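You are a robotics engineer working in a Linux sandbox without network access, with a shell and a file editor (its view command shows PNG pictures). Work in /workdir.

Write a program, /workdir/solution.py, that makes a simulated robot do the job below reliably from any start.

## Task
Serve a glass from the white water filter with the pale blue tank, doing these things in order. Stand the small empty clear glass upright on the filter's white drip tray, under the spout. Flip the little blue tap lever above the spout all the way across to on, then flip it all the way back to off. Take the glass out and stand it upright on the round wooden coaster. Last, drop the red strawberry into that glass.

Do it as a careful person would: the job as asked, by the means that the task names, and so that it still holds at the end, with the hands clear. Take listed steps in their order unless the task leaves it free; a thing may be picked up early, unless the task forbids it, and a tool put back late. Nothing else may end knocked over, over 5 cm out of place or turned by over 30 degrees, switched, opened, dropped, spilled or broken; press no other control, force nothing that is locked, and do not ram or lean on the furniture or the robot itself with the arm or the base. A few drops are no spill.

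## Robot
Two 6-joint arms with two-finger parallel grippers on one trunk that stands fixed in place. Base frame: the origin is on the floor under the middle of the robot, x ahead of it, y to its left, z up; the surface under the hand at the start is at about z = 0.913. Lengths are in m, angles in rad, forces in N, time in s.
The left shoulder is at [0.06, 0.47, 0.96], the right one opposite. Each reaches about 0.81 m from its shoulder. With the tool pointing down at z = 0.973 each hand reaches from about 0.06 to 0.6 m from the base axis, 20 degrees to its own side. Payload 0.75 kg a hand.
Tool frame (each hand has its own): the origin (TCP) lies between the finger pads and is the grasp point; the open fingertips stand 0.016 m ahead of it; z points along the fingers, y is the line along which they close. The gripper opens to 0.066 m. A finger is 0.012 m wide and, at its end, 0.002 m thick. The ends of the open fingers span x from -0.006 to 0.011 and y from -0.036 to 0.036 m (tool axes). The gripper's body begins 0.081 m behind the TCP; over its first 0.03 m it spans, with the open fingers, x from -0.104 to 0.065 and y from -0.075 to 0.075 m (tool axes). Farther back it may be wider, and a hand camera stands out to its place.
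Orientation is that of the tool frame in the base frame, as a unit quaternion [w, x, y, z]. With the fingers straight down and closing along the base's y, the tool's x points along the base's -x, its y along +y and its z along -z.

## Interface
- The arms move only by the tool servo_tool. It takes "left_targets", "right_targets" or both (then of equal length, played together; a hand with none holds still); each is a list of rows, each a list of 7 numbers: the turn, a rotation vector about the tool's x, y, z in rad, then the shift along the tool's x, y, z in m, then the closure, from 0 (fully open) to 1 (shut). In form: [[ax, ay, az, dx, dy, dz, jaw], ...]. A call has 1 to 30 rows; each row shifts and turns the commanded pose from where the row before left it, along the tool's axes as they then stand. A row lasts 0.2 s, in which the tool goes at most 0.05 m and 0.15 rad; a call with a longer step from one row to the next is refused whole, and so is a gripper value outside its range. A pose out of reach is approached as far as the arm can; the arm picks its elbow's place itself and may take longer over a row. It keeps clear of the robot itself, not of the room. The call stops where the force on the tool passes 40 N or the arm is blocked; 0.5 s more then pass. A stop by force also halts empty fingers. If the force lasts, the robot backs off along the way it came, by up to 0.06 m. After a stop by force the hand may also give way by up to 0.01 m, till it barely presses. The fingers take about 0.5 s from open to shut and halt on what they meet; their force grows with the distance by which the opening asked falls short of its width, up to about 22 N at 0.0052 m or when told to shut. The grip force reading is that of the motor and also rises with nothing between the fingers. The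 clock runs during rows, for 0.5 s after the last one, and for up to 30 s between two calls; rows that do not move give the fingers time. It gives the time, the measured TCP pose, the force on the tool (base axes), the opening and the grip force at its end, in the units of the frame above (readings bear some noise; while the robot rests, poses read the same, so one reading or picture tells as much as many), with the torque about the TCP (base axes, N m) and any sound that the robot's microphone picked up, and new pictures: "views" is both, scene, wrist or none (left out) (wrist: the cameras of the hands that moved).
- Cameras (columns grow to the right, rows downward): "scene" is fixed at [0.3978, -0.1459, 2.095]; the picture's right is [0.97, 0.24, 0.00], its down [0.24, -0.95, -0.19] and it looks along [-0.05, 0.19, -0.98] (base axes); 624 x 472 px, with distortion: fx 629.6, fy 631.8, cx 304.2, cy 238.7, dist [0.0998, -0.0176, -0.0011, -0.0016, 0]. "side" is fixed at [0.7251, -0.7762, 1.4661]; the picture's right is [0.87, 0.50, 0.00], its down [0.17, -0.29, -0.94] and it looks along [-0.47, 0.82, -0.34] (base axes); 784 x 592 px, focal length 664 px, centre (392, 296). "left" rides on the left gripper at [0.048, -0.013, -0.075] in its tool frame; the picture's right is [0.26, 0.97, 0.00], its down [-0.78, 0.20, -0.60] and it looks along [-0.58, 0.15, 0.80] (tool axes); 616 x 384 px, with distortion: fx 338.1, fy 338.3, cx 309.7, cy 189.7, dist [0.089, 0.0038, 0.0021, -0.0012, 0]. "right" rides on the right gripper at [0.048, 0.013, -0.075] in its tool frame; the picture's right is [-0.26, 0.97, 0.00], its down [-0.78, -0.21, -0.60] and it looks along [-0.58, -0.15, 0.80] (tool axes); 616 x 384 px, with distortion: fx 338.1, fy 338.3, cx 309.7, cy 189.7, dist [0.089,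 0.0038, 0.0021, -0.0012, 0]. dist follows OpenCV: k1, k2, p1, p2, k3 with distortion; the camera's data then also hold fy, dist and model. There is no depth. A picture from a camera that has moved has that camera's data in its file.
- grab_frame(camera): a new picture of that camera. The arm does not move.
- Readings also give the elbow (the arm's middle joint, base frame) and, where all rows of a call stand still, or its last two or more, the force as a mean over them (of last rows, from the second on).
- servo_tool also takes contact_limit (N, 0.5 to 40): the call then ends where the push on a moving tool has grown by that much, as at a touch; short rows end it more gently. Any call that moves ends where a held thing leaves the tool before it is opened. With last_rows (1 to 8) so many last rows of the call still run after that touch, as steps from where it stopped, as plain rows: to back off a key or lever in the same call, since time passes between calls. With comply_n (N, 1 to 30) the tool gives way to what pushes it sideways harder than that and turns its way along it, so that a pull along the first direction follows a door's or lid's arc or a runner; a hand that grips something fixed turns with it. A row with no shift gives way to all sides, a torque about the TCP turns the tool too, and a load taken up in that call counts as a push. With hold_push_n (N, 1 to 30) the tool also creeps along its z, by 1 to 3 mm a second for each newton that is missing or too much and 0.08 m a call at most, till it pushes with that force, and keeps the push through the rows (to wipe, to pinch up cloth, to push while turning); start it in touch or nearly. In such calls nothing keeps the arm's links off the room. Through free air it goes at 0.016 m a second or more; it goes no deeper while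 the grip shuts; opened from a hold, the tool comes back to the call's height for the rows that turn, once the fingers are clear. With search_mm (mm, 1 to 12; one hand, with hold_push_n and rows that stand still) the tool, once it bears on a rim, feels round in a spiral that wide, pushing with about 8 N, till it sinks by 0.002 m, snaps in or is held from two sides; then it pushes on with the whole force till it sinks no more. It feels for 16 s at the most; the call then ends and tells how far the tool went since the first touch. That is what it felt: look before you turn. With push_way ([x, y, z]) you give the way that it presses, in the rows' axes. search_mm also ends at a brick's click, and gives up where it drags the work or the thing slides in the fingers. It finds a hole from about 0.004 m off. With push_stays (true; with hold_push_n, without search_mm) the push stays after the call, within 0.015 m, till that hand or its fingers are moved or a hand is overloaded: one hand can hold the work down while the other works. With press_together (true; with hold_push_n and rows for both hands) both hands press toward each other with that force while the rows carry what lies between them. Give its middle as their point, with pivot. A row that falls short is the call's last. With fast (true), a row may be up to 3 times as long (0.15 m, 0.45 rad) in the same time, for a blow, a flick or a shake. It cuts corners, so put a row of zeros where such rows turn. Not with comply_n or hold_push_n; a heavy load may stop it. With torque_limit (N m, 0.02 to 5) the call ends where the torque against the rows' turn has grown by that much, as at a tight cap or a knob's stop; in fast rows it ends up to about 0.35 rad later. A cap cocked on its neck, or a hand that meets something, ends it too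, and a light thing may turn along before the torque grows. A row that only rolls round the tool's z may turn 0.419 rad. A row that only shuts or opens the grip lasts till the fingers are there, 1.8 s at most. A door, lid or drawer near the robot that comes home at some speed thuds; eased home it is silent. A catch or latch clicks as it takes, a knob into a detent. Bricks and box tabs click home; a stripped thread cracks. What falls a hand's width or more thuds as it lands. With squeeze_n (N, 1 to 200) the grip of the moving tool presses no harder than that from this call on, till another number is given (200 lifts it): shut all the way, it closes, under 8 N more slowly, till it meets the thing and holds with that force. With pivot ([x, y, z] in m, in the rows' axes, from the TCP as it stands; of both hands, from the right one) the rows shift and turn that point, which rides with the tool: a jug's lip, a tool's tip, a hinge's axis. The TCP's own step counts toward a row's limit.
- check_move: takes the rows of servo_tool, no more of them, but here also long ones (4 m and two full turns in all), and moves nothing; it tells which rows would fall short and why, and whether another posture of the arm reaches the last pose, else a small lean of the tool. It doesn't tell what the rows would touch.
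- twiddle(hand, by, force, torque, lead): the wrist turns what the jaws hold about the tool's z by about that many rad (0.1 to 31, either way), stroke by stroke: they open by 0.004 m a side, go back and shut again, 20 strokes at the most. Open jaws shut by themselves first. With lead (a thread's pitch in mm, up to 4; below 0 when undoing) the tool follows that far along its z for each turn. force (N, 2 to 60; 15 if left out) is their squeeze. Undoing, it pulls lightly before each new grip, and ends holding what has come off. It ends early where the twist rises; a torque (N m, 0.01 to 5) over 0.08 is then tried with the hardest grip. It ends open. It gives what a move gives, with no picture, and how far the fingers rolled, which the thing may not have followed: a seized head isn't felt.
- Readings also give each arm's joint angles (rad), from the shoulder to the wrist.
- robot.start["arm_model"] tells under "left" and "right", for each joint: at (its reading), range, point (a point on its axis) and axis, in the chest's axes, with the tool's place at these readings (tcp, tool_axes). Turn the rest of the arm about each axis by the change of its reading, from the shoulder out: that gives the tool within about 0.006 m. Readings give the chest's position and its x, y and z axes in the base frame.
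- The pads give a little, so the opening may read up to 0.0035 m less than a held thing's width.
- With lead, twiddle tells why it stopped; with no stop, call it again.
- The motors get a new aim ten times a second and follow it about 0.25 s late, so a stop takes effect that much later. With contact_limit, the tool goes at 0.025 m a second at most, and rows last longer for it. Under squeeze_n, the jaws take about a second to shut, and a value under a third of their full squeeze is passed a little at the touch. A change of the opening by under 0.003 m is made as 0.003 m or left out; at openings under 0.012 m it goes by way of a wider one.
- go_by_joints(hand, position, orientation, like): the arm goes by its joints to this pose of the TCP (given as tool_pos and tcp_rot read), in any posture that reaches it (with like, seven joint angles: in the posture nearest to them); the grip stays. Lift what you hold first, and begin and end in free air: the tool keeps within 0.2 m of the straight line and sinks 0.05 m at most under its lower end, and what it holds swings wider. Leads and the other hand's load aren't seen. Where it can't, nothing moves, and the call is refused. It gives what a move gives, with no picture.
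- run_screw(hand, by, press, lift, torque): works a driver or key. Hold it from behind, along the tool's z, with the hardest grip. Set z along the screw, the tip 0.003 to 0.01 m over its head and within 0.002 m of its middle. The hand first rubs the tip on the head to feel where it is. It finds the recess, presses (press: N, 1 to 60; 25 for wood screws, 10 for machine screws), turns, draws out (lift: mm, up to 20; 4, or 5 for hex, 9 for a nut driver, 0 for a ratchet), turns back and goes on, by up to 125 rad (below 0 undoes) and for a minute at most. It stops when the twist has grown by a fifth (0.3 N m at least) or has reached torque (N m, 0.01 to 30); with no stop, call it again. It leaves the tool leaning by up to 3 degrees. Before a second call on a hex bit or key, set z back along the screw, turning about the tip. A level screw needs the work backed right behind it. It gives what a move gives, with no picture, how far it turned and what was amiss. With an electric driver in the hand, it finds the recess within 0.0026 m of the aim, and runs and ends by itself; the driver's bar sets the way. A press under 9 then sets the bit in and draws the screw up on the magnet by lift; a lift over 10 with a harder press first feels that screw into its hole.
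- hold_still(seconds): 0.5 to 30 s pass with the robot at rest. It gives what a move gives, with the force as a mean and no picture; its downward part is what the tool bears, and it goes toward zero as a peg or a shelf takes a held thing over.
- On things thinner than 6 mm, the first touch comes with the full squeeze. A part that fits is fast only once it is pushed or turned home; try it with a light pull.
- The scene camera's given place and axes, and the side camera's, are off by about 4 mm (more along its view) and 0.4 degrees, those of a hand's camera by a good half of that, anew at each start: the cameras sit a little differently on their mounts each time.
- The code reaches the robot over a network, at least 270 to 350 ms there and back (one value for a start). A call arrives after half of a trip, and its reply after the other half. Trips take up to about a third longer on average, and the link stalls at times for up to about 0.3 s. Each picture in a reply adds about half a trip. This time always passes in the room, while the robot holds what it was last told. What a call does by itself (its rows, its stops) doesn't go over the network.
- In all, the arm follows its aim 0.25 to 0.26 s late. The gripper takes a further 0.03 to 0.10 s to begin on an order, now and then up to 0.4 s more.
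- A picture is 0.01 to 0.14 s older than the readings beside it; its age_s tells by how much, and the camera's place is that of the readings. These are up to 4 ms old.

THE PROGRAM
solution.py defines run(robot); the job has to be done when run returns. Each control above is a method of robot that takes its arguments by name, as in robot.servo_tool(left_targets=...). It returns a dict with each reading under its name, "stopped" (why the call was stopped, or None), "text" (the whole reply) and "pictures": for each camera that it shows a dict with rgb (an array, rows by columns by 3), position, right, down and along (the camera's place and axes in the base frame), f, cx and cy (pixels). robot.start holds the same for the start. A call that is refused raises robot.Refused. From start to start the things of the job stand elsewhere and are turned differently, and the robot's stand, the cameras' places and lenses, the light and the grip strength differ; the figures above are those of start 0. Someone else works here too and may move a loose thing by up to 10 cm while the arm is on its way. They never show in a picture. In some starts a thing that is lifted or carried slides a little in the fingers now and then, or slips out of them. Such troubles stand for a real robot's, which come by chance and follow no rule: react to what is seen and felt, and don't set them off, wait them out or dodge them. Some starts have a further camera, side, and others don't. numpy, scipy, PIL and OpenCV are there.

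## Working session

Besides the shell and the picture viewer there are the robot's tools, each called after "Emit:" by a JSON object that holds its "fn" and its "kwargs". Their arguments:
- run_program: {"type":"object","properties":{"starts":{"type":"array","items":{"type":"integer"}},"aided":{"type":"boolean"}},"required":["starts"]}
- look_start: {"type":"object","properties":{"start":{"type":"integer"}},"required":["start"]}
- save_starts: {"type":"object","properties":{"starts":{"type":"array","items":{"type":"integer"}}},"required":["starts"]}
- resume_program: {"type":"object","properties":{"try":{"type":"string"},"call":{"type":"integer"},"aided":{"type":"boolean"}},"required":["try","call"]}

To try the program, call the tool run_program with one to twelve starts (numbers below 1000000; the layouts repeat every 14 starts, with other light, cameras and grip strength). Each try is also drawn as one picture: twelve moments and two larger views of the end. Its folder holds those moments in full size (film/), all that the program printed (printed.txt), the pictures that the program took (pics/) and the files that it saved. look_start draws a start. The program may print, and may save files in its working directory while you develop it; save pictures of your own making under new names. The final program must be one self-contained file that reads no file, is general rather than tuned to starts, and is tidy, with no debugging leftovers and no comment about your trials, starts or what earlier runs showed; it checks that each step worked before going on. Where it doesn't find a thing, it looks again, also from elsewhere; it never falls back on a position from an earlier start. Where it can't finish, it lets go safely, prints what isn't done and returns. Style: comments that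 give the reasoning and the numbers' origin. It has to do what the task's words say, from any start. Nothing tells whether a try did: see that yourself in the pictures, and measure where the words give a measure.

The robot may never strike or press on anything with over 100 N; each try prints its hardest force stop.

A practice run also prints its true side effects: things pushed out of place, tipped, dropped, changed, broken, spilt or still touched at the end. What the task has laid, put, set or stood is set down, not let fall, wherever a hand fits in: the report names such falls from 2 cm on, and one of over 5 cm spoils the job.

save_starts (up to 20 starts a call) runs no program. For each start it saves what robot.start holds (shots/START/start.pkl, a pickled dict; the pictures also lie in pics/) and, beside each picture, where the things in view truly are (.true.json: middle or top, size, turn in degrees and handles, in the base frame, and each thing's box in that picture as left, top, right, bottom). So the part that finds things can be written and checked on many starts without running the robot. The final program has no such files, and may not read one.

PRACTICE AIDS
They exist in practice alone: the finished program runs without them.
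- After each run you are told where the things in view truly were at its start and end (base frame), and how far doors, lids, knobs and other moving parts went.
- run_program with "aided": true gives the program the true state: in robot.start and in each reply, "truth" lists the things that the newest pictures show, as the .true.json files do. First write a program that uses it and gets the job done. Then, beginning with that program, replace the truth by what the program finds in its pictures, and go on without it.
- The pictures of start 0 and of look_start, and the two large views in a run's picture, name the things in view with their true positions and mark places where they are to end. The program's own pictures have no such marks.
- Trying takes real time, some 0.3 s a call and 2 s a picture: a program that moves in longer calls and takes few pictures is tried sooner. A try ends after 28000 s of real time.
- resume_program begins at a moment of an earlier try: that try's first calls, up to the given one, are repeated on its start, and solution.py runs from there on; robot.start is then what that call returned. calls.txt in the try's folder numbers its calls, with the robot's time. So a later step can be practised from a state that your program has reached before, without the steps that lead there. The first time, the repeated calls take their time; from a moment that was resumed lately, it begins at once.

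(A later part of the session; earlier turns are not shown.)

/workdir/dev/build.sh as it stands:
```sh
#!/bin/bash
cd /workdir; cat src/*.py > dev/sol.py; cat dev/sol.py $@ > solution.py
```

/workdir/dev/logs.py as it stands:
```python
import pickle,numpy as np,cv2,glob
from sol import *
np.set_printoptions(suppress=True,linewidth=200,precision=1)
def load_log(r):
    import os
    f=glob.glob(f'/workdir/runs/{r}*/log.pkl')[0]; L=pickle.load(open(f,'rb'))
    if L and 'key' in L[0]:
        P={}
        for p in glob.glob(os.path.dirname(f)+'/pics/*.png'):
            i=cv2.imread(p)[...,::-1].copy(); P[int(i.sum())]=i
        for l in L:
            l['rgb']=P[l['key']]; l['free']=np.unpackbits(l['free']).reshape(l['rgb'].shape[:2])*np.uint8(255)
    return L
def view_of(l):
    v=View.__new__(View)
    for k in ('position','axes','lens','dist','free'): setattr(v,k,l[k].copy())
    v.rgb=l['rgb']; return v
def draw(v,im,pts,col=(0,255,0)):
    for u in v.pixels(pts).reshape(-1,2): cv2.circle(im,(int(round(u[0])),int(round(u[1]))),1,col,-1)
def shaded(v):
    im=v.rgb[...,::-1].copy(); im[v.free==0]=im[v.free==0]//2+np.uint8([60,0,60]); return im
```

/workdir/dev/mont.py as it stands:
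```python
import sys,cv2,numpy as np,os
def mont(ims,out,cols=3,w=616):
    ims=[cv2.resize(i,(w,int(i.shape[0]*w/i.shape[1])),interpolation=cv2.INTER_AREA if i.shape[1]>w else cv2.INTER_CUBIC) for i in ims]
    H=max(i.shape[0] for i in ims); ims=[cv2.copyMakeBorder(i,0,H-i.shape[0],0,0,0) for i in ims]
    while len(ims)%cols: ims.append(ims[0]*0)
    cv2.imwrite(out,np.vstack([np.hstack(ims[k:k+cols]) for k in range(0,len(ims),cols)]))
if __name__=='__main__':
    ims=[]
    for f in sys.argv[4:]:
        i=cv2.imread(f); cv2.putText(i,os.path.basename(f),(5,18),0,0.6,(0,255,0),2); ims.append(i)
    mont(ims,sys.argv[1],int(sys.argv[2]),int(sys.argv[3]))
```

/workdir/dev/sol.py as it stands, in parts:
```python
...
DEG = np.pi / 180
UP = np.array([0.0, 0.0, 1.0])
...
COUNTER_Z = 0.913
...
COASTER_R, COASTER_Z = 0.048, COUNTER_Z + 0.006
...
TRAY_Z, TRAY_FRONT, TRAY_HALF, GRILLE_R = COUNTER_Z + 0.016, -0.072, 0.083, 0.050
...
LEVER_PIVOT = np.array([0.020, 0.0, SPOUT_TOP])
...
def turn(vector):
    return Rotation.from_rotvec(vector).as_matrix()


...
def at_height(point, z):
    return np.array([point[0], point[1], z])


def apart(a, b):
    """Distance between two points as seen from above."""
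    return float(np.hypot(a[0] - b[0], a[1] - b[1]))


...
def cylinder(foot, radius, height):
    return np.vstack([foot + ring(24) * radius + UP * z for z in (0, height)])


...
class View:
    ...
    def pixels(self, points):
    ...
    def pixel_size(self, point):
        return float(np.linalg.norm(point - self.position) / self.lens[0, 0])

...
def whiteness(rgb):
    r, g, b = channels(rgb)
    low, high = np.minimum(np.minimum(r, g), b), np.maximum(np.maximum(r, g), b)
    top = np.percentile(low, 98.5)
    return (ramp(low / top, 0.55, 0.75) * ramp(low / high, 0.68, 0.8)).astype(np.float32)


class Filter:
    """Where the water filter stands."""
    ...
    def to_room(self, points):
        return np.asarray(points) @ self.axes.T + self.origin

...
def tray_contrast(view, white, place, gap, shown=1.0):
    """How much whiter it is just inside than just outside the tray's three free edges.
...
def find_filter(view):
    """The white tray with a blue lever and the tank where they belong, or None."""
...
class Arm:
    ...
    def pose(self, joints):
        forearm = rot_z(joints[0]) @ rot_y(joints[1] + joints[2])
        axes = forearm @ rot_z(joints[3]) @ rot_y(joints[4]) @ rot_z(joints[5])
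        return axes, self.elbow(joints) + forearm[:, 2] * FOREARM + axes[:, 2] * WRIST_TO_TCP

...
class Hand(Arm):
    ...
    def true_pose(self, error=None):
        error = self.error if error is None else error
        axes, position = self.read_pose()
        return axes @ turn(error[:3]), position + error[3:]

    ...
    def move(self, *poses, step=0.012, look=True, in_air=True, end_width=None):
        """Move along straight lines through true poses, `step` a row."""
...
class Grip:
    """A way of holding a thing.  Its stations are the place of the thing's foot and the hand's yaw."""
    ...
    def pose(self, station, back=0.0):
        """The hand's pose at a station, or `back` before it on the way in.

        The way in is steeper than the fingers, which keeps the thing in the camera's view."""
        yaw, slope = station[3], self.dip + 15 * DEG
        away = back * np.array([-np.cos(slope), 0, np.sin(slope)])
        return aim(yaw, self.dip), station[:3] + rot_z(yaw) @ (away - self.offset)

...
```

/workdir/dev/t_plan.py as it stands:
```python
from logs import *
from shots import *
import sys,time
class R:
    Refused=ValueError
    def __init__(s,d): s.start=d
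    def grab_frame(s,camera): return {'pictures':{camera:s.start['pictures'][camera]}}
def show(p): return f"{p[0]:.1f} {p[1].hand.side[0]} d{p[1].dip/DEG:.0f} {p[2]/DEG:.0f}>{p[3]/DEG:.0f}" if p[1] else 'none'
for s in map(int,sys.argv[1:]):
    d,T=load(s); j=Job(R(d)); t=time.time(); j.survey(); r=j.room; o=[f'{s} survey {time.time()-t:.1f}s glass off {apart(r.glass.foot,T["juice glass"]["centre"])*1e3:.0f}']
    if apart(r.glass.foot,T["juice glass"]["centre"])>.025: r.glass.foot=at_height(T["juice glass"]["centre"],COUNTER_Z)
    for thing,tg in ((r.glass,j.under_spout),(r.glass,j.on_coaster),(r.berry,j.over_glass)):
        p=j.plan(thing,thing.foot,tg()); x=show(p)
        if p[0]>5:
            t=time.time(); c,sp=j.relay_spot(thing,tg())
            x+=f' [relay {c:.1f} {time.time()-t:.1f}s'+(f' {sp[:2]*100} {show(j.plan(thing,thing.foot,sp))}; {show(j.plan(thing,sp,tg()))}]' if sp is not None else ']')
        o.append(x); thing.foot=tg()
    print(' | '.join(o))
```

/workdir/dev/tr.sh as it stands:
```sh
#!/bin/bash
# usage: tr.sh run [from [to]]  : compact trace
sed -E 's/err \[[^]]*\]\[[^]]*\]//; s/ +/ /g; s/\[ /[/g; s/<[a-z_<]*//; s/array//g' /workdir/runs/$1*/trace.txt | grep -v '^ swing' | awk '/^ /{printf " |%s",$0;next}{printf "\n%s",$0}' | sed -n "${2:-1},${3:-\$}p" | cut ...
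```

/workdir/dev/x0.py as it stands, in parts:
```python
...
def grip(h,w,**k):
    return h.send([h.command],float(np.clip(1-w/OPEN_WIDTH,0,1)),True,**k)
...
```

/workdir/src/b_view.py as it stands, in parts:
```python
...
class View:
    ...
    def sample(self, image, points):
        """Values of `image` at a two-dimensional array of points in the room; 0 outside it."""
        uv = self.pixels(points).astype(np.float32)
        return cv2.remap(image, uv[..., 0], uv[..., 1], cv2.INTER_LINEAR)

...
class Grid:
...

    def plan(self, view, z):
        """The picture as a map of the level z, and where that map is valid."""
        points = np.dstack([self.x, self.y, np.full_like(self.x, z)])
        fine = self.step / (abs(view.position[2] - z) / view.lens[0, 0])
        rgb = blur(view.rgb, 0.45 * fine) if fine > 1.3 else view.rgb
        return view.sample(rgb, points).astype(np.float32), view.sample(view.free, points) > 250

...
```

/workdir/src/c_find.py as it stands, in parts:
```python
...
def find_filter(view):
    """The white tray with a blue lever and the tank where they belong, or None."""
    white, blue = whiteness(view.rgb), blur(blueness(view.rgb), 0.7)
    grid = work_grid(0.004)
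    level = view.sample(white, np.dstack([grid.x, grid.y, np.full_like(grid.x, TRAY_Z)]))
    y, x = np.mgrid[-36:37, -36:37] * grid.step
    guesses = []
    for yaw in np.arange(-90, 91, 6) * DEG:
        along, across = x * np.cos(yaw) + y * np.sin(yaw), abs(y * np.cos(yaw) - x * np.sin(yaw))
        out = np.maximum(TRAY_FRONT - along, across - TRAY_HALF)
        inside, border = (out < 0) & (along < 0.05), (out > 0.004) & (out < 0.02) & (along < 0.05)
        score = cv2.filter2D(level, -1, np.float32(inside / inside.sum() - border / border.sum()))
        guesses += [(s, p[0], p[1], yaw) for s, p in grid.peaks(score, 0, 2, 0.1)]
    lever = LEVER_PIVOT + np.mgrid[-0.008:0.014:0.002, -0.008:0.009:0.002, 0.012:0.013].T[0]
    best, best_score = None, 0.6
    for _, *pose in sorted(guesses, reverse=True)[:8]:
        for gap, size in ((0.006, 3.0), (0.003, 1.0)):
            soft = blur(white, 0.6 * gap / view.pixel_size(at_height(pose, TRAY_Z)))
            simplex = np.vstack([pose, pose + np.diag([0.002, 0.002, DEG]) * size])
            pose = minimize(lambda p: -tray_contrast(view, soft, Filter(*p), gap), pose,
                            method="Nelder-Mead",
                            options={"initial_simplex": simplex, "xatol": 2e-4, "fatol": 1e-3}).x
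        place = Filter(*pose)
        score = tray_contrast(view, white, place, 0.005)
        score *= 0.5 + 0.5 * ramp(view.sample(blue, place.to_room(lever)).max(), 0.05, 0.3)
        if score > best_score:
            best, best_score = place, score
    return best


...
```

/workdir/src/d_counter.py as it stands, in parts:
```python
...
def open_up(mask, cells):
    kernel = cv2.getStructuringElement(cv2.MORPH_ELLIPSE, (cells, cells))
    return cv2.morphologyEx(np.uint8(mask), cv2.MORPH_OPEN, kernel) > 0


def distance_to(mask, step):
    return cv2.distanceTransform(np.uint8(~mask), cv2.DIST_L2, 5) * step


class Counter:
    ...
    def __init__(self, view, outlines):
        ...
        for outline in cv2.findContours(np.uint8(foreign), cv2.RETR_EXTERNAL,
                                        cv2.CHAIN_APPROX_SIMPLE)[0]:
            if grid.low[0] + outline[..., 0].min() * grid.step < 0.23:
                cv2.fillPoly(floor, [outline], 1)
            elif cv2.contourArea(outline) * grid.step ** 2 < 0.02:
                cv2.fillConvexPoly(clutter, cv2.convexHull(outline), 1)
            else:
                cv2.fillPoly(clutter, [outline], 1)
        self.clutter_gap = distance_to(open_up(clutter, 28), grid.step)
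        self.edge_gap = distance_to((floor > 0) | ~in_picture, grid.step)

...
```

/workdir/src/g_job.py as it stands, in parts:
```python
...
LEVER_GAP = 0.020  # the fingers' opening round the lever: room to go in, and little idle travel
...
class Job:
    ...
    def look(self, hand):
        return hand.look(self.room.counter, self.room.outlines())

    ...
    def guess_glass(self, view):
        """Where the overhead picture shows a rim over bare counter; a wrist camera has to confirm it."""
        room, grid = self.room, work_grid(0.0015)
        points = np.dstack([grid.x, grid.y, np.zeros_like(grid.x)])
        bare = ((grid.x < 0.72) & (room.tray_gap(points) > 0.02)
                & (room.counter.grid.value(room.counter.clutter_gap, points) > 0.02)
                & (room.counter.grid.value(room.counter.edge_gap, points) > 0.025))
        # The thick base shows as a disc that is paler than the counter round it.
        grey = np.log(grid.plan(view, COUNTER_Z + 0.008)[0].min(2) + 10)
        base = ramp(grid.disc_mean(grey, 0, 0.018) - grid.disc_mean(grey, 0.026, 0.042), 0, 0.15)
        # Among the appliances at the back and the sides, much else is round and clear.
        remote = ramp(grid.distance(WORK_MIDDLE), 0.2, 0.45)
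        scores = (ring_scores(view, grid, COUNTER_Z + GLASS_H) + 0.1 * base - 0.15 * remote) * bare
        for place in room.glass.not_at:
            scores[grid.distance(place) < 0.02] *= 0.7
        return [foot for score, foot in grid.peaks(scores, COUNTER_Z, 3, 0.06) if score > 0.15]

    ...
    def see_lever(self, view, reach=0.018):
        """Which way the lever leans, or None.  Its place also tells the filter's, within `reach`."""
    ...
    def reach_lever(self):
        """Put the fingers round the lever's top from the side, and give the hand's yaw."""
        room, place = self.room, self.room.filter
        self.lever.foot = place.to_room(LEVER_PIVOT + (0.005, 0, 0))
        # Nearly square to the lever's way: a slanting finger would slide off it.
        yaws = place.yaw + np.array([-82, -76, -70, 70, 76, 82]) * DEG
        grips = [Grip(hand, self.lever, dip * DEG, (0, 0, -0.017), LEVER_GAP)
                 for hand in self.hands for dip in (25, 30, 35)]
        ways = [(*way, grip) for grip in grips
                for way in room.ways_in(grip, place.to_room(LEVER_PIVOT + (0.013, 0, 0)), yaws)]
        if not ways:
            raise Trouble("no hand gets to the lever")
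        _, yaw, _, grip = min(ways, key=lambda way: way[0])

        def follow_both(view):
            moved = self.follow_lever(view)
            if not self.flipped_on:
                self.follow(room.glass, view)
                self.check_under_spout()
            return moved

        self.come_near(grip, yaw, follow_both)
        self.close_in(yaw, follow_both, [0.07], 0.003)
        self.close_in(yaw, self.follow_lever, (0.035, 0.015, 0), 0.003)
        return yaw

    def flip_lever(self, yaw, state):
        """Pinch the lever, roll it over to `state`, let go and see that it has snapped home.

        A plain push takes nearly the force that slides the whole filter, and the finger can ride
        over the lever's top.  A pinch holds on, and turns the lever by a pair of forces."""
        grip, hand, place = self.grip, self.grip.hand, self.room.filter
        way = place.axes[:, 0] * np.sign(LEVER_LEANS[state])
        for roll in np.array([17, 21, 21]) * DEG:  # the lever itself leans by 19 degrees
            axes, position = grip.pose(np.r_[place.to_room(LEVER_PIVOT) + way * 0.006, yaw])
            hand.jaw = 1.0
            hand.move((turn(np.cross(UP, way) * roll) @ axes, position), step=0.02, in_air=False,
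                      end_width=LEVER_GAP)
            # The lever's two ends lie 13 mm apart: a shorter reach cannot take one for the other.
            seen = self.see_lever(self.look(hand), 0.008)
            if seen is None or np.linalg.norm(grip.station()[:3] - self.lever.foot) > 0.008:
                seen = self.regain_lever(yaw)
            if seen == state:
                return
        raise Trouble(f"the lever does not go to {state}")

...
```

View /workdir/pics/a.png

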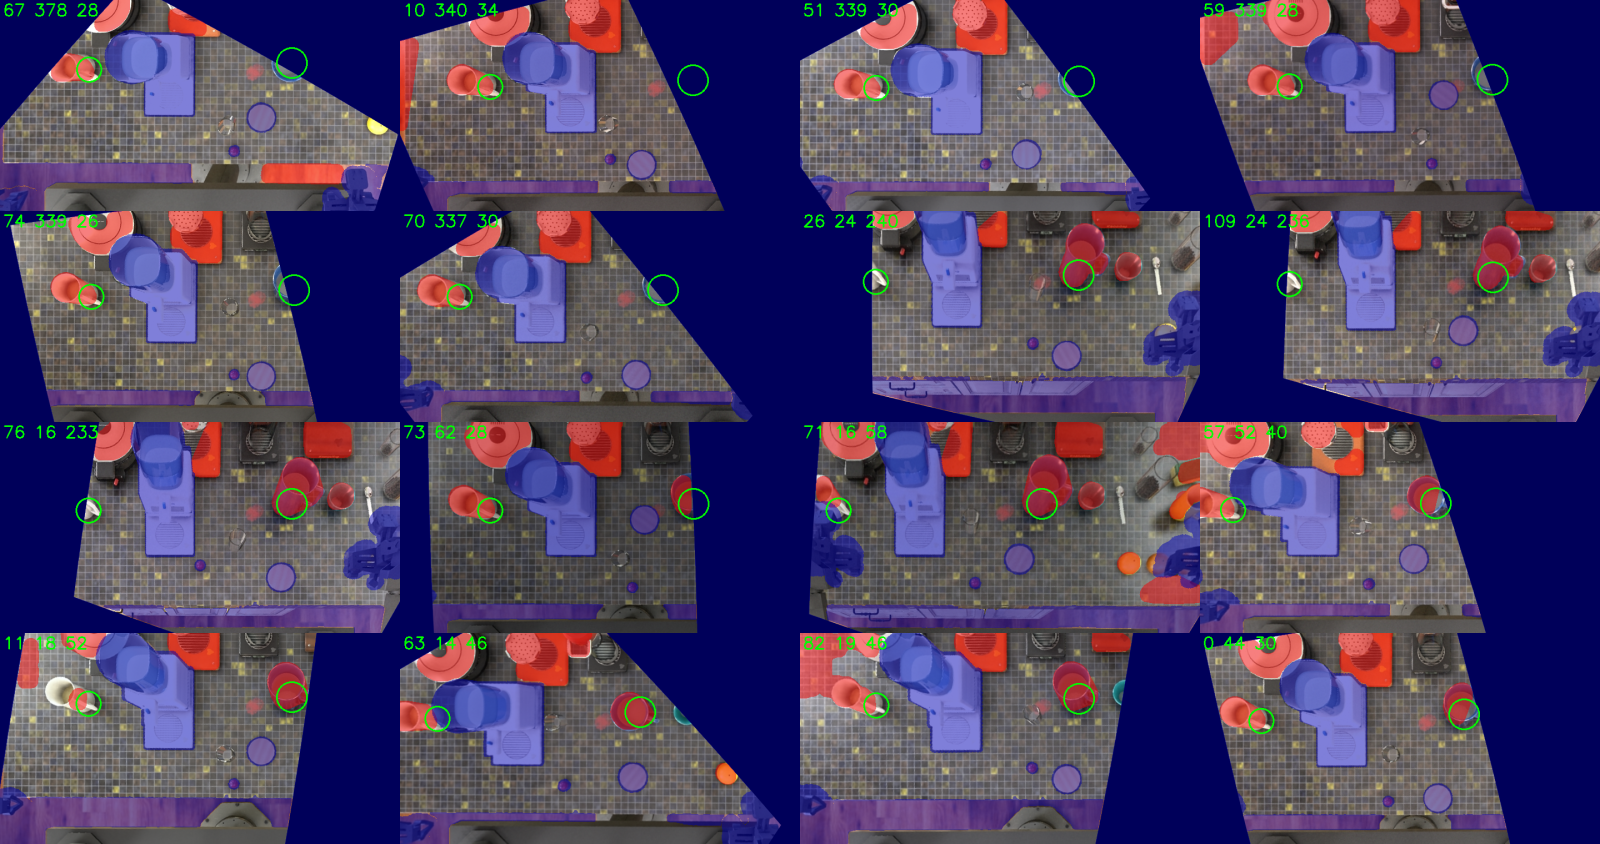

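```bash
cd /workdir; (cd dev; python3 t_plan.py 10 51 59 67 70 > /tmp/p0a.txt & python3 t_plan.py 74 26 109 76 73 57 > /tmp/p0b.txt; wait); python3 - <<'EOF'
import re
p='/workdir/src/d_counter.py'; s=open(p).read()
s=s.replace("""        self.clutter_gap = distance_to(open_up(clutter, 28), grid.step)
""","""        # Anything may stand beyond the picture's frame, and a sliver at the frame is a part of it.
        unseen = view.sample(np.ones_like(view.free), grid.points(COUNTER_Z)) == 0
        self.clutter_gap = distance_to(open_up((clutter > 0) | unseen, 28), grid.step)
""")
open(p,'w').write(s)
p='/workdir/src/b_view.py'; s=open(p).read()
s=s.replace('''    def plan(self, view, z):
        """The picture as a map of the level z, and where that map is valid."""
        points = np.dstack([self.x, self.y, np.full_like(self.x, z)])
''','''    def points(self, z):
        return np.dstack([self.x, self.y, np.full_like(self.x, z)])

    def plan(self, view, z):
        """The picture as a map of the level z, and where that map is valid."""
        points = self.points(z)
''')
open(p,'w').write(s)
p='/workdir/src/c_find.py'; s=open(p).read()
s=s.replace("view.sample(white, np.dstack([grid.x, grid.y, np.full_like(grid.x, TRAY_Z)]))","view.sample(white, grid.points(TRAY_Z))")
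open(p,'w').write(s)
p='/workdir/src/g_job.py'; s=open(p).read()
s=s.replace("np.dstack([grid.x, grid.y, np.zeros_like(grid.x)])","grid.points(COUNTER_Z)")
open(p,'w').write(s)
EOF
dev/build.sh dev/trace.py; cd dev; python3 t_plan.py 10 51 59 67 70 > /tmp/p1a.txt & python3 t_plan.py 74 26 109 76 73 57 > /tmp/p1b.txt; wait; paste -d'\n' <(cat /tmp/p0a.txt /tmp/p0b.txt) <(cat /tmp/p1a.txt /tmp/p1b.txt) | cut -c1-260
```

```text
10 survey 1.1s glass off 4 | 1.4 l d30 -30>0 | 1.4 l d30 10>-40 | 2.5 r d50 -10>-10
10 survey 1.2s glass off 4 | 1.4 l d30 -30>0 | 1.4 l d30 10>-40 | 2.5 r d50 -10>-10
51 survey 1.1s glass off 8 | none [relay 1.9 1.9s [50.5 -3.5] 0.3 r d35 70>70; 1.6 l d35 -30>10] | 1.2 l d30 0>-20 | 2.4 r d50 20>20
51 survey 1.2s glass off 8 | none [relay 1.9 1.9s [50.5 -3.5] 0.3 r d45 20>20; 1.6 l d35 -30>10] | 1.2 l d30 0>-20 | 2.4 r d50 20>20
59 survey 1.2s glass off 3 | 1.3 l d30 -20>0 | 4.0 r d25 40>0 | 2.6 r d50 10>10
59 survey 1.2s glass off 3 | 1.3 l d30 -20>0 | 4.0 r d25 40>0 | 2.6 r d50 10>10
67 survey 1.2s glass off 9 | 2.0 l d30 -40>0 | none [relay 1.6 1.7s [43.5 -3.5] 1.0 l d30 0>-10; 0.6 r d45 80>80] | 2.4 r d50 -30>-30
67 survey 1.2s glass off 9 | 2.0 l d30 -40>0 | none [relay 1.6 1.7s [43.5 -3.5] 1.0 l d30 0>-10; 0.6 r d45 80>80] | 2.4 r d50 -30>-30
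70 survey 1.2s glass off 8 | 2.2 l d35 -30>20 | 1.5 l d30 0>-30 | 2.5 r d50 20>20
70 survey 1.2s glass off 8 | 2.2 l d35 -30>20 | 1.5 l d30 0>-30 | 2.5 r d50 20>20
74 survey 1.1s glass off 6 | 4.3 r d30 80>60 | 4.0 r d30 60>100 | 2.4 r d50 -20>-20
74 survey 1.2s glass off 6 | 4.5 r d30 0>40 | 4.3 r d30 40>0 | 2.4 r d50 -20>-20
26 survey 1.1s glass off 3 | none [relay 1.5 1.7s [47.  0.] 0.6 r d45 10>20; 1.0 l d30 0>0] | none [relay 1.9 2.4s [43.5  0. ] 1.0 l d30 0>0; 0.9 r d35 0>0] | 2.4 r d50 -20>-20
26 survey 1.2s glass off 3 | none [relay 1.5 1.7s [47.  0.] 0.6 r d45 10>20; 1.0 l d30 0>0] | none [relay 1.9 2.4s [43.5  0. ] 1.0 l d30 0>0; 0.9 r d35 0>0] | 2.4 r d50 -20>-20
109 survey 1.2s glass off 5 | 1.9 l d30 -40>0 | 10.9 r d25 60>70 [relay 1.6 1.8s [43.5 -7. ] 1.1 l d30 0>-20; 0.5 r d35 -10>-10] | 2.4 r d50 -10>-10
109 survey 1.2s glass off 5 | 1.9 l d30 -40>0 | 10.9 r d25 60>70 [relay 1.7 1.9s [47. -7.] 1.2 l d30 0>-30; 0.5 r d45 0>0] | 2.4 r d50 10>10
76 survey 1.2s glass off 13 | 5.6 r d25 90>70 [relay 1.4 2.0s [43.5 -7. ] 0.2 r d35 80>80; 1.2 l d30 -20>0] | 4.6 r d25 70>90 | 2.8 r d50 10>10
76 survey 1.2s glass off 13 | 5.6 r d25 90>70 [relay 1.4 2.2s [43.5 -7. ] 0.2 r d35 80>80; 1.2 l d30 -20>0] | 4.6 r d25 70>90 | 2.8 r d50 10>10
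73 survey 1.0s glass off 10 | 1.3 l d30 -20>0 | 3.5 r d30 40>0 | 2.6 r d50 10>10
73 survey 1.1s glass off 10 | 1.3 l d30 -20>0 | 3.5 r d30 40>0 | 2.6 r d50 10>10
57 survey 1.1s glass off 10 | 1.1 l d30 20>20 | 1.4 l d30 10>-10 | 2.5 r d50 40>30
57 survey 1.1s glass off 10 | 1.1 l d30 20>20 | 1.4 l d30 10>-10 | 2.5 r d50 40>30
```

```bash
cd /workdir; W=250 dev/tr.sh 025_start46 | grep -n -E 'lever|TROUBLE' | cut -c1-230 | head -40
```

```text
40:#35 come_near l t103 p [491 201 1187] F6 w65.9/0 -0.0 | lever off [0.88, 0.65, 0.49] [495.1 110.8 0. ] | glass [0.6 -1.1] [(0.79, 2), (0.42, 97)]
41:#36 close_in l t108 p [501 158 1149] miss [-2.3 0.5 -0.2] 0.7 F9 w20.5/0 -0.0 | lever off [0.9, 0.71, 0.51] [494.3 110.4 0. ] | glass [0.7 0.2] [(0.7, 1), (0.41, 31)]
42:#37 close_in l t110 p [510 134 1127] miss [-0.4 0.4 2. ] 0.5 F17 w20.5/0 -0.0 | lever off [0.92, 0.6, 0.53] [494.7 110.4 0. ]
43:#38 close_in l t112 p [516 120 1112] miss [-0.5 -0.2 1.2] 0.2 F20 w20.5/0 -0.0 | lever off [0.92, 0.58, 0.54] [494.7 110.4 0. ]
44:#39 close_in l t114 p [520 111 1102] miss [0.5 0.5 2.1] 0.2 F21 w20.5/0 -0.0 | lever off [0.84, 0.62, 0.49] [494.7 110.4 0. ]
45:#40 flip_lever l t117 p [514 112 1103] miss [5.4 1.6 3.1] 1.0 F26 w20.8/2 click 1.5 | lever off [0.89, 0.73, 0.44] [493.5 110.8 0. ]
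46:#41 flip_lever l t119 p [510 111 1105] miss [2.3 0.7 5.2] 0.4 F21 w20.2/0 click 0.4 | lever half way [0.74, 0.8, 0.48] [496.3 112. 0. ]
47:#42 flip_lever l t121 p [509 111 1106] miss [-1.5 -0.7 6. ] 0.3 F6 w20.2/1 -0.0 | lever half way [0.67, 0.78, 0.55] [495.9 112. 0. ]
48:TROUBLE the lever does not go to on
49:#43 come_near l t129 p [498 200 1183] miss [11.1 16.3 -1.4] 7.5 F22 w65.9/0 0.6 | lever off [0.88, 0.63, 0.5] [494.7 111.2 0. ] | glass [-0.4 -0.3] [(0.79, 1), (0.42, 100)]
50:#44 close_in l t134 p [508 159 1151] miss [-0. 0. 1.8] 0.6 F8 w19.8/0 0.6 | lever off [0.9, 0.64, 0.53] [494.7 110.4 0. ] | glass [-0.1 -0. ] [(0.67, 0), (0.41, 33)]
51:#45 close_in l t137 p [514 134 1124] miss [0.4 -0.6 -1.1] 0.6 F4 w19.8/0 0.6 | lever off [0.9, 0.6, 0.53] [495.1 110.4 0. ]
52:#46 close_in l t139 p [517 120 1108] miss [-0.6 -0.6 -2.2] 0.2 F8 w19.8/0 0.6 | lever off [0.91, 0.62, 0.53] [494.7 110.4 0. ]
53:#47 close_in l t140 p [520 109 1101] miss [0.2 -1.2 1.2] 0.2 F22 w19.8/0 0.6 | lever off [0.84, 0.65, 0.49] [494.7 110.4 0. ]
54:#48 flip_lever l t143 p [510 111 1103] miss [1.2 0.4 3.3] 0.4 F22 w20.2/0 click 37.8 | lever on [0.42, 0.63, 0.9] [495.5 111.2 0. ]
55:#49 flip_lever l t146 p [521 111 1100] miss [-0.1 -0.6 -0.4] 0.6 F27 w19.8/0 click 0.1 | lever off [0.87, 0.63, 0.41] [495.1 110.8 0. ]
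56:#50 work_lever l t154 p [502 189 1181] miss [-0.6 3. -0.4] 0.4 F2 w65.9/0 -0.0 | lever off [0.87, 0.61, 0.49] [495.1 110.8 0. ]
```

```bash
cd /workdir; python3 - <<'EOF'
import glob,re,numpy as np
rows=[]
for f in sorted(glob.glob('runs/0[12][0-9]_*/trace.txt')):
    n=int(f.split('/')[1][:3])
    if n<20: continue
    L=[l for l in open(f) if l.startswith('#')]
    for a,b in zip(L,L[1:]):
        if ' flip_lever' in b.split('<')[0]:
            g=lambda l:[float(x) for x in re.search(r'miss \[([^\]]*)\]',l).group(1).split()]
            try: now=float(b.split()[-1]); before=float(a.split()[-1])
            except: continue
            rows.append((f.split('/')[1],b.split()[2],before,now,*g(a),*g(b)))
on=[r for r in rows if r[2]<19]; off=[r for r in rows if r[2]>=19]
for nm,R in (('on',on),('off',off)):
    A=np.array([r[4:] for r in R]); print(nm,len(R),'fail',[r for r in R if abs(r[2]-r[3])<25]); print(np.percentile(A,[0,5,25,50,75,95,100],axis=0).round(1))
EOF
```

```text
on 38 fail [('025_start46', 'l', -0.0, 1.5, 0.5, 0.5, 2.1, 5.4, 1.6, 3.1), ('025_start46', 'l', 1.5, 0.4, 5.4, 1.6, 3.1, 2.3, 0.7, 5.2), ('025_start46', 'l', 0.4, -0.0, 2.3, 0.7, 5.2, -1.5, -0.7, 6.0)]
[[-1.8 -1.2 -2.1 -3.2 -2.9 -2.2]
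 [-0.8 -0.8 -1.4 -1.8 -2.4 -1.1]
 [-0.2 -0.2 -0.6 -0.7 -1.2  0.1]
 [ 0.2  0.2  0.1  0.4 -0.4  1.5]
 [ 0.7  0.6  1.1  1.2  0.4  2.7]
 [ 1.5  1.2  2.8  2.4  1.2  4.3]
 [ 5.4  1.6  5.2  5.4  3.2  6. ]]
off 35 fail []
[[-3.2 -2.9 -2.2 -3.9 -4.4 -3. ]
 [-2.  -2.5 -1.2 -3.4 -1.1 -2. ]
 [-0.6 -1.2  0.  -1.5  0.7 -0.6]
 [ 0.3 -0.5  1.2 -0.8  2.   0. ]
 [ 1.2  0.4  2.6  0.1  3.4  1.2]
 [ 2.2  1.1  3.4  2.5  4.3  2.6]
 [ 2.7  3.2  4.2  3.3  5.1  3.2]]
```

```bash
cd /workdir; python3 - <<'EOF'
p='/workdir/src/g_job.py'; s=open(p).read()
s=s.replace("""        for roll in np.array([17, 21, 21]) * DEG:  # the lever itself leans by 19 degrees
            axes, position = grip.pose(np.r_[place.to_room(LEVER_PIVOT) + way * 0.006, yaw])
            hand.jaw = 1.0
            hand.move((turn(np.cross(UP, way) * roll) @ axes, position), step=0.02, in_air=False,
                      end_width=LEVER_GAP)
            # The lever's two ends lie 13 mm apart: a shorter reach cannot take one for the other.
            seen = self.see_lever(self.look(hand), 0.008)
""","""        miss = np.zeros(3)  # friction holds the arm back alike each time, so a new try aims beyond
        for roll in np.array([17, 21, 21]) * DEG:  # the lever itself leans by 19 degrees
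            axes, position = grip.pose(np.r_[place.to_room(LEVER_PIVOT) + way * 0.006, yaw])
            hand.jaw = 1.0
            hand.move((turn(np.cross(UP, way) * roll) @ axes, position - miss), step=0.02, in_air=False,
                      end_width=LEVER_GAP)
            # The lever's two ends lie 13 mm apart: a shorter reach cannot take one for the other.
            seen = self.see_lever(self.look(hand), 0.008)
            miss = np.clip(miss + hand.true_pose()[1] - position, -0.005, 0.005)
""")
s=s.replace("Grip(hand, self.lever, dip * DEG, (0, 0, -0.017), LEVER_GAP)","Grip(hand, self.lever, dip * DEG, (0, 0, -0.016), LEVER_GAP)")
open(p,'w').write(s)
EOF
dev/build.sh dev/trace.py; W=250 dev/tr.sh 025_start24 | grep -E 'lever|TROUBLE' | cut -c1-200 | head -6; cd dev; cat > t_lv.py <<'EOF'
from logs import *
from mont import mont
import sys
ims=[]
for r,n in [(a.split(':')[0],[int(x) for x in a.split(':')[1].split(',')]) for a in sys.argv[1:]]:
    L=[l for l in load_log(r) if 'lever' in l['tag'] and l['side']!='scene']
    for k in n:
        l=L[k]; v=view_of(l); f=Filter(*l['filter'][0][:2],l['filter'][1]); c=v.pixels(f.to_room(LEVER_PIVOT+(0.004,0,.012))); s=int(.035/v.pixel_size(f.to_room(LEVER_PIVOT)))
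        im=cv2.getRectSubPix(v.rgb[...,::-1].copy(),(2*s,2*s),tuple(map(float,c))); im=cv2.resize(im,(300,300),interpolation=cv2.INTER_NEAREST)
        cv2.putText(im,f'{r[4:]} {k} {v.rgb[int(c[1]),int(c[0])]}',(3,14),0,.45,(0,160,0),1); ims.append(im)
mont(ims,'/workdir/pics/a.png',5,300)
EOF
python3 t_lv.py 025_start24:0,1 025_start32:0,2,4 025_start19:0,2,4,5,6 025_start46:0,2,4,6,7
```

```text
#18 come_near l t62 p [499 188 1192] F7 w66.0/0 -0.0 | lever off [0.85, 0.64, 0.46] [503.8 100.9 0. ] | glass [1.1 -0.7] [(0.81, 1), (0.37, 126)]
#19 close_in l t67 p [511 150 1150] miss [-0.6 2.4 0.6] 0.6 F7 w20.5/0 -0.0 | lever None [0.53, 0.38, 0.32] [503.8 100.9 0. ]
TROUBLE the lever is not to be seen
#20 come_near l t74 p [505 190 1185] miss [21.7 -33.2 -43.4] 6.6 F18 w66.0/0 -0.0 | lever off [0.66, 0.51, 0.35] [503.8 100.5 0. ] | glass [0.1 0.1] [(0.79, 0), (0.32, 123)]
#21 close_in l t79 p [517 153 1150] miss [0.3 3.9 0.1] 1.1 F7 w20.2/0 -0.0 | lever None [0.5, 0.34, 0.32] [503.8 100.5 0. ]
TROUBLE the lever is not to be seen
```

View /workdir/pics/a.png

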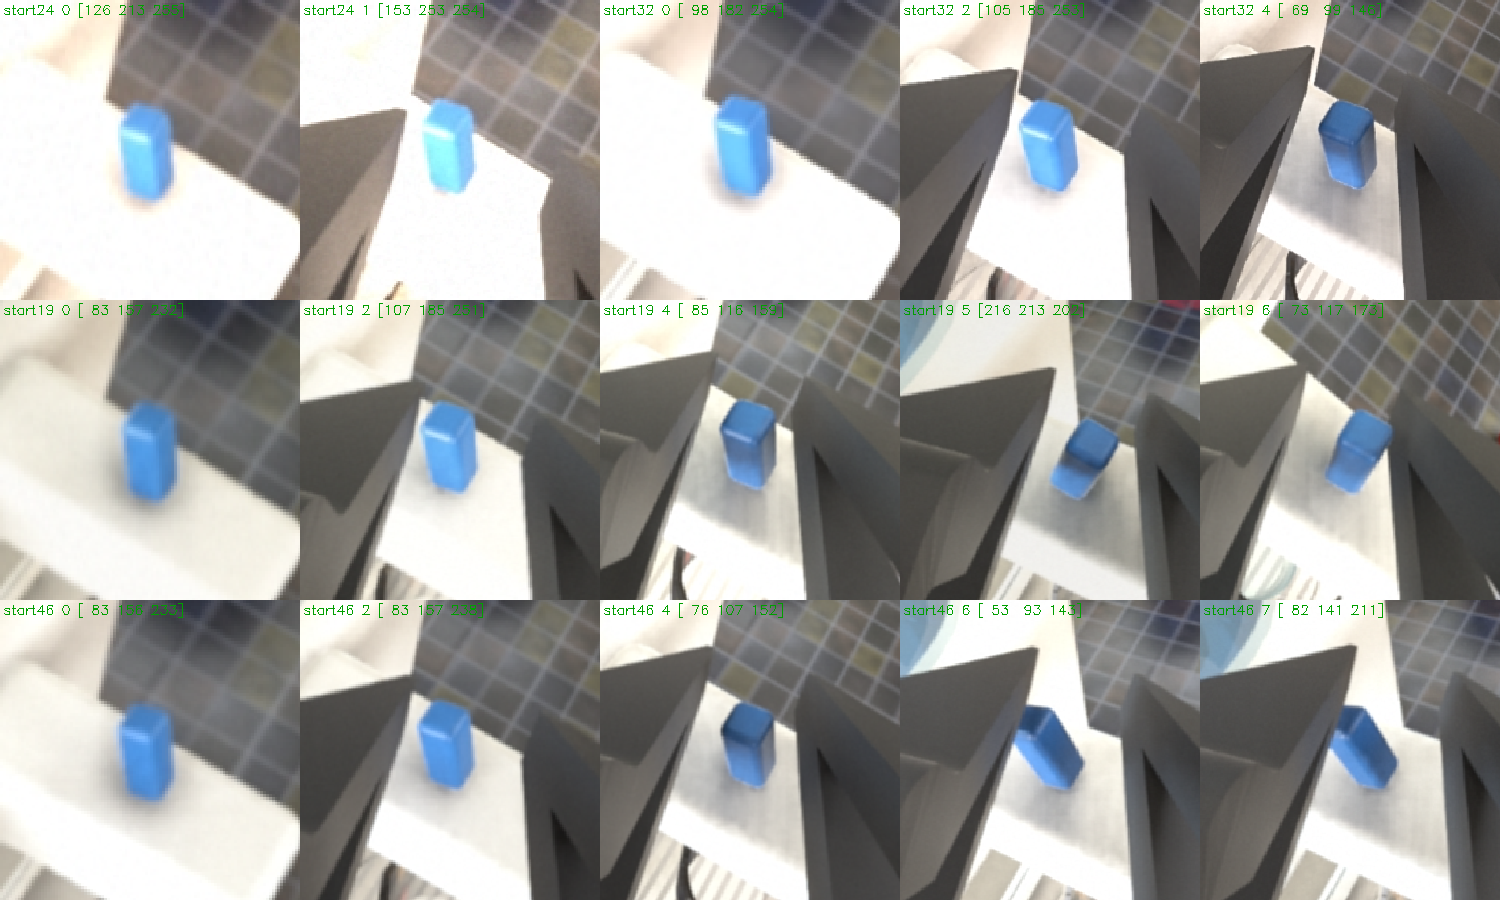

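```bash
cd /workdir; for r in runs/025_*; do echo $r; W=400 dev/tr.sh $(basename $r) | grep -oE '(^#[0-9]+ [a-z_]+ [lr])|(coaster|strawberry) (None|\[[^]]*\]) \[[^]]*\]|tray (True|False)' | awk '/^#/{h=$1 $3;next}{printf "%s ", ($1=="tray")? "T" substr($2,1,1) : h ":" substr($1,1,1) (($2=="None")?"!":"") $NF}' | tr -d ']'; echo; done
```

```text
runs/025_start19
TF TF TF TF TF TT #91r:c!0.08 #92r:c!0.04 #93r:c!0.15 #94r:c0.89 #95r:c0.73 #96r:c0.49 #96r:c0.71 #101r:s0.81 #102r:s0.81 #103r:s0.84 #104r:s0.84 #105r:s0.84 #115r:s0.84 
runs/025_start24
TF TF TF TT TF TF 
runs/025_start32
TF TF TF TF TF TF TT #63r:c!0.0 #64r:c!0.0 #65r:c!0.0 #66r:c!0.0 #67r:c!0.1 #68r:c!0.11 #69r:c!0.19 #70r:c!0.37 #71r:c!0.41 #72r:c0.48 #72r:c0.52 #77r:s0.72 #78r:s0.78 #79r:s0.77 #80r:s0.86 #81r:s0.84 #91r:s0.78 
runs/025_start46
TF TF TF TF TF TT #59r:c!0.0 #60r:c!0.0 #61r:c!0.0 #62r:c!0.01 #63r:c!0.1 #64r:c!0.22 #65r:c!0.4 #66r:c0.54 #67r:c0.7 #68r:c0.55 #68r:c0.69 #74r:s0.85 #75r:s0.86 #76r:s0.86 #77r:s0.88 #78r:s0.88 #88r:s0.81 
runs/025_start51
TF TF TF TF TT TF TT #55l:c!0.0 #56l:c!0.0 #57l:c!0.03 #58l:c!0.09 #59l:c!0.21 #60l:c!0.43 #61l:c0.68 #62l:c0.72 #63l:c0.63 #63l:c0.72 #68r:s0.77 #69r:s0.75 #70r:s0.78 #71r:s0.8 #72r:s0.79 #81r:s0.78 
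runs/025_start73
TF TF TF TF TF TT #34r:c!0.0 #35r:c!0.0 #36r:c!0.08 #37r:c!0.1 #38r:c!0.12 #39r:c!0.35 #40r:c0.64 #41r:c0.6 #41r:c0.68 #47r:s0.83 #48r:s0.84 #49r:s0.84 #50r:s0.83 #51r:s0.84 #62r:s0.76 
runs/025_start82
TF TF TF TF TF TT #69r:c!0.0 #70r:c!0.03 #71r:c!0.2 #72r:c!0.43 #73r:c!0.42 #74r:c0.45 #75r:c0.47 #75r:c0.61 #80r:s0.81 #81r:s0.8 #82r:s0.82 #83r:s0.86 #84r:s0.82 #94r:s0.8 
runs/025_start99
TF TF TF TF TT TF TT #38l:c!0.0 #39l:c!0.0 #40l:c!0.0 #58l:c!0.0 #59l:c!0.0 #60l:c!0.01 #61l:c!0.06 #62l:c!0.28 #63l:c0.56 #64l:c!0.2 #65l:c0.51 #66l:c0.55 #67l:c0.54 #67l:c0.67 #72r:s0.76 #73r:s0.77 #74r:s0.75 #75r:s0.79 #76r:s0.79 #86r:s0.82 
```

```bash
cd /workdir/dev; cat > t_wd.py <<'EOF'
from logs import *
from mont import mont
import sys,sol
ims=[]
for r,n in [(a.split(':')[0],[int(x) for x in a.split(':')[1].split(',')]) for a in sys.argv[2:]]:
    L=load_log(r)
    for k in n:
        l=L[k]; v=view_of(l); im=v.rgb[...,::-1].copy(); w=np.uint8(255*getattr(sol,sys.argv[1])(v.rgb))[...,None].repeat(3,2); w[v.free==0]=(80,0,80)
        for i in (im,w): draw(v,i,cylinder(l['coaster']+UP*.006,COASTER_R,0),(255,0,0))
        cv2.putText(im,f'{r[4:]} {k}',(3,18),0,.7,(0,255,0),2); ims+=[im,w]
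mont(ims,'/workdir/pics/a.png',4,400)
EOF
python3 t_wd.py woodiness 025_start32:70,72 025_start82:72,75 025_start19:96 025_start99:64 025_start24:0 025_start51:63
```

```text
(no output)
```

View /workdir/pics/a.png

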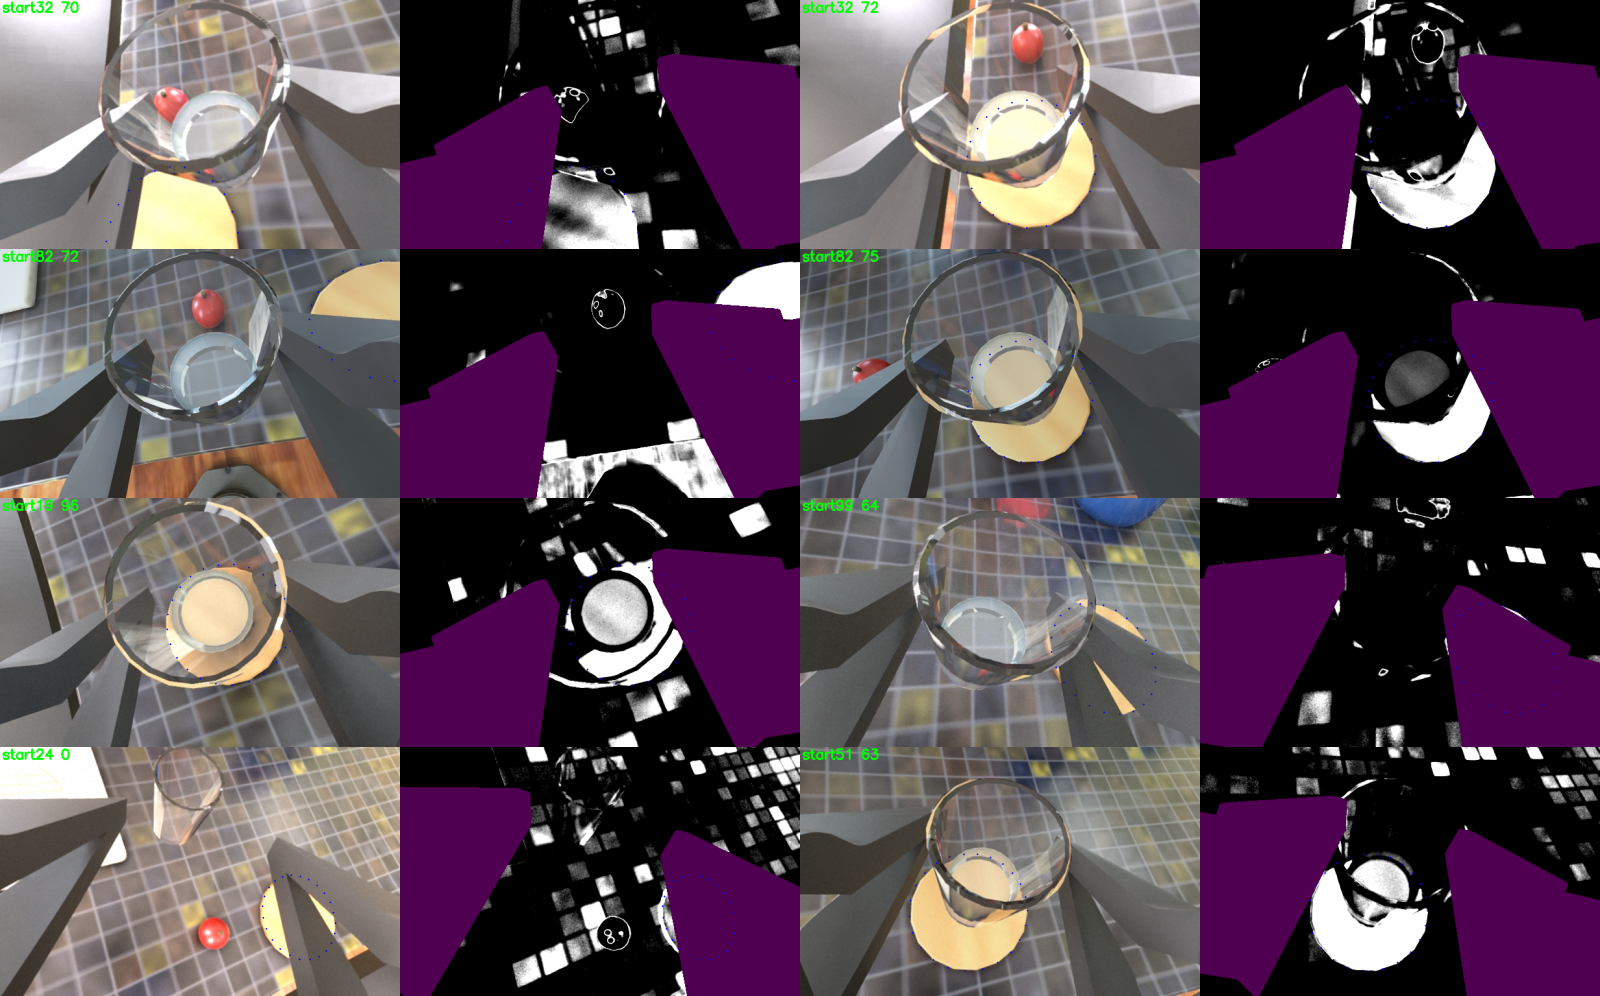

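```bash
cd /workdir/dev; cat t_g.py | head -20; cat > t_ts.py <<'EOF'
from logs import *
from t_g import J
from mont import mont
import glob,os
ims=[]
for r in sorted(glob.glob('/workdir/runs/025_*')):
    r=os.path.basename(r); L=load_log(r)
    for k,l in enumerate(L):
        if l['side']=='scene' and apart(l['glass'],l['filter'][0])<.02:
            v=view_of(l); w=whiteness(v.rgb); f=Filter(*l['filter'][0][:2],l['filter'][1]); ff=find_filter(v)
            print(r,k,[round(tray_contrast(v,w,Filter(*(f.origin[:2]+d),f.yaw),.005,.5),2) for d in ((0,0),(.015,0),(-.015,0),(0,.015),(0,-.015),(.015,-.015),(.015,.015))],None if ff is None else (ff.origin-f.origin)*1e3)
            c=v.pixels(at_height(f.origin,TRAY_Z)); ims.append(cv2.getRectSubPix(shaded(v),(220,220),tuple(map(float,c))))
mont(ims,'/workdir/pics/a.png',4,330)
EOF
python3 t_ts.py
```

```text
from logs import *
import sys
class J(Job):
    def __init__(s,l):
        s.room=r=Room(); r.filter=Filter(*l['filter'][0][:2],l['filter'][1]); r.glass.foot=l['glass']; r.coaster.foot=l['coaster']; r.berry.foot=l['berry']
if __name__=='__main__':
  for r in sys.argv[1:]:
    o=[]
    for k,l in enumerate(load_log(r)):
        if l['tag'].startswith('close_in') and ('lever' in l['tag'] or r.startswith('013')) or l['tag'].startswith('work_lever'):
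            j=J(l); p=j.spot_glass(view_of(l),j.under_spout(),.015); o.append(f'{j._q:.2f}'+('' if p is None else f'({apart(p,l["glass"])*1e3:.0f})'))
    print(r,*o)
025_start19 53 [0.83, 0.92, 0.66, -0.0, 0.0, -0.02, -0.0] None
025_start24 14 [0.4, 0.57, 0.22, -0.0, 0.0, 0.0, -0.01] None
025_start32 43 [0.67, 0.84, 0.49, -0.0, 0.0, 0.0, -0.01] None
025_start46 31 [0.67, 0.76, 0.59, 0.0, 0.04, -0.0, -0.0] None
025_start51 35 [1.0, 0.85, 0.74, -0.0, 0.05, -0.0, -0.0] None
025_start73 14 [0.95, 0.88, 0.64, 0.05, 0.09, -0.08, -0.01] None
025_start82 31 [0.82, 0.62, 0.6, 0.14, 0.17, 0.04, 0.11] None
025_start99 18 [0.45, 0.61, 0.26, -0.0, 0.0, 0.06, -0.0] None
025_start99 45 [0.79, 0.71, 0.58, 0.04, 0.12, 0.08, -0.0] None
```

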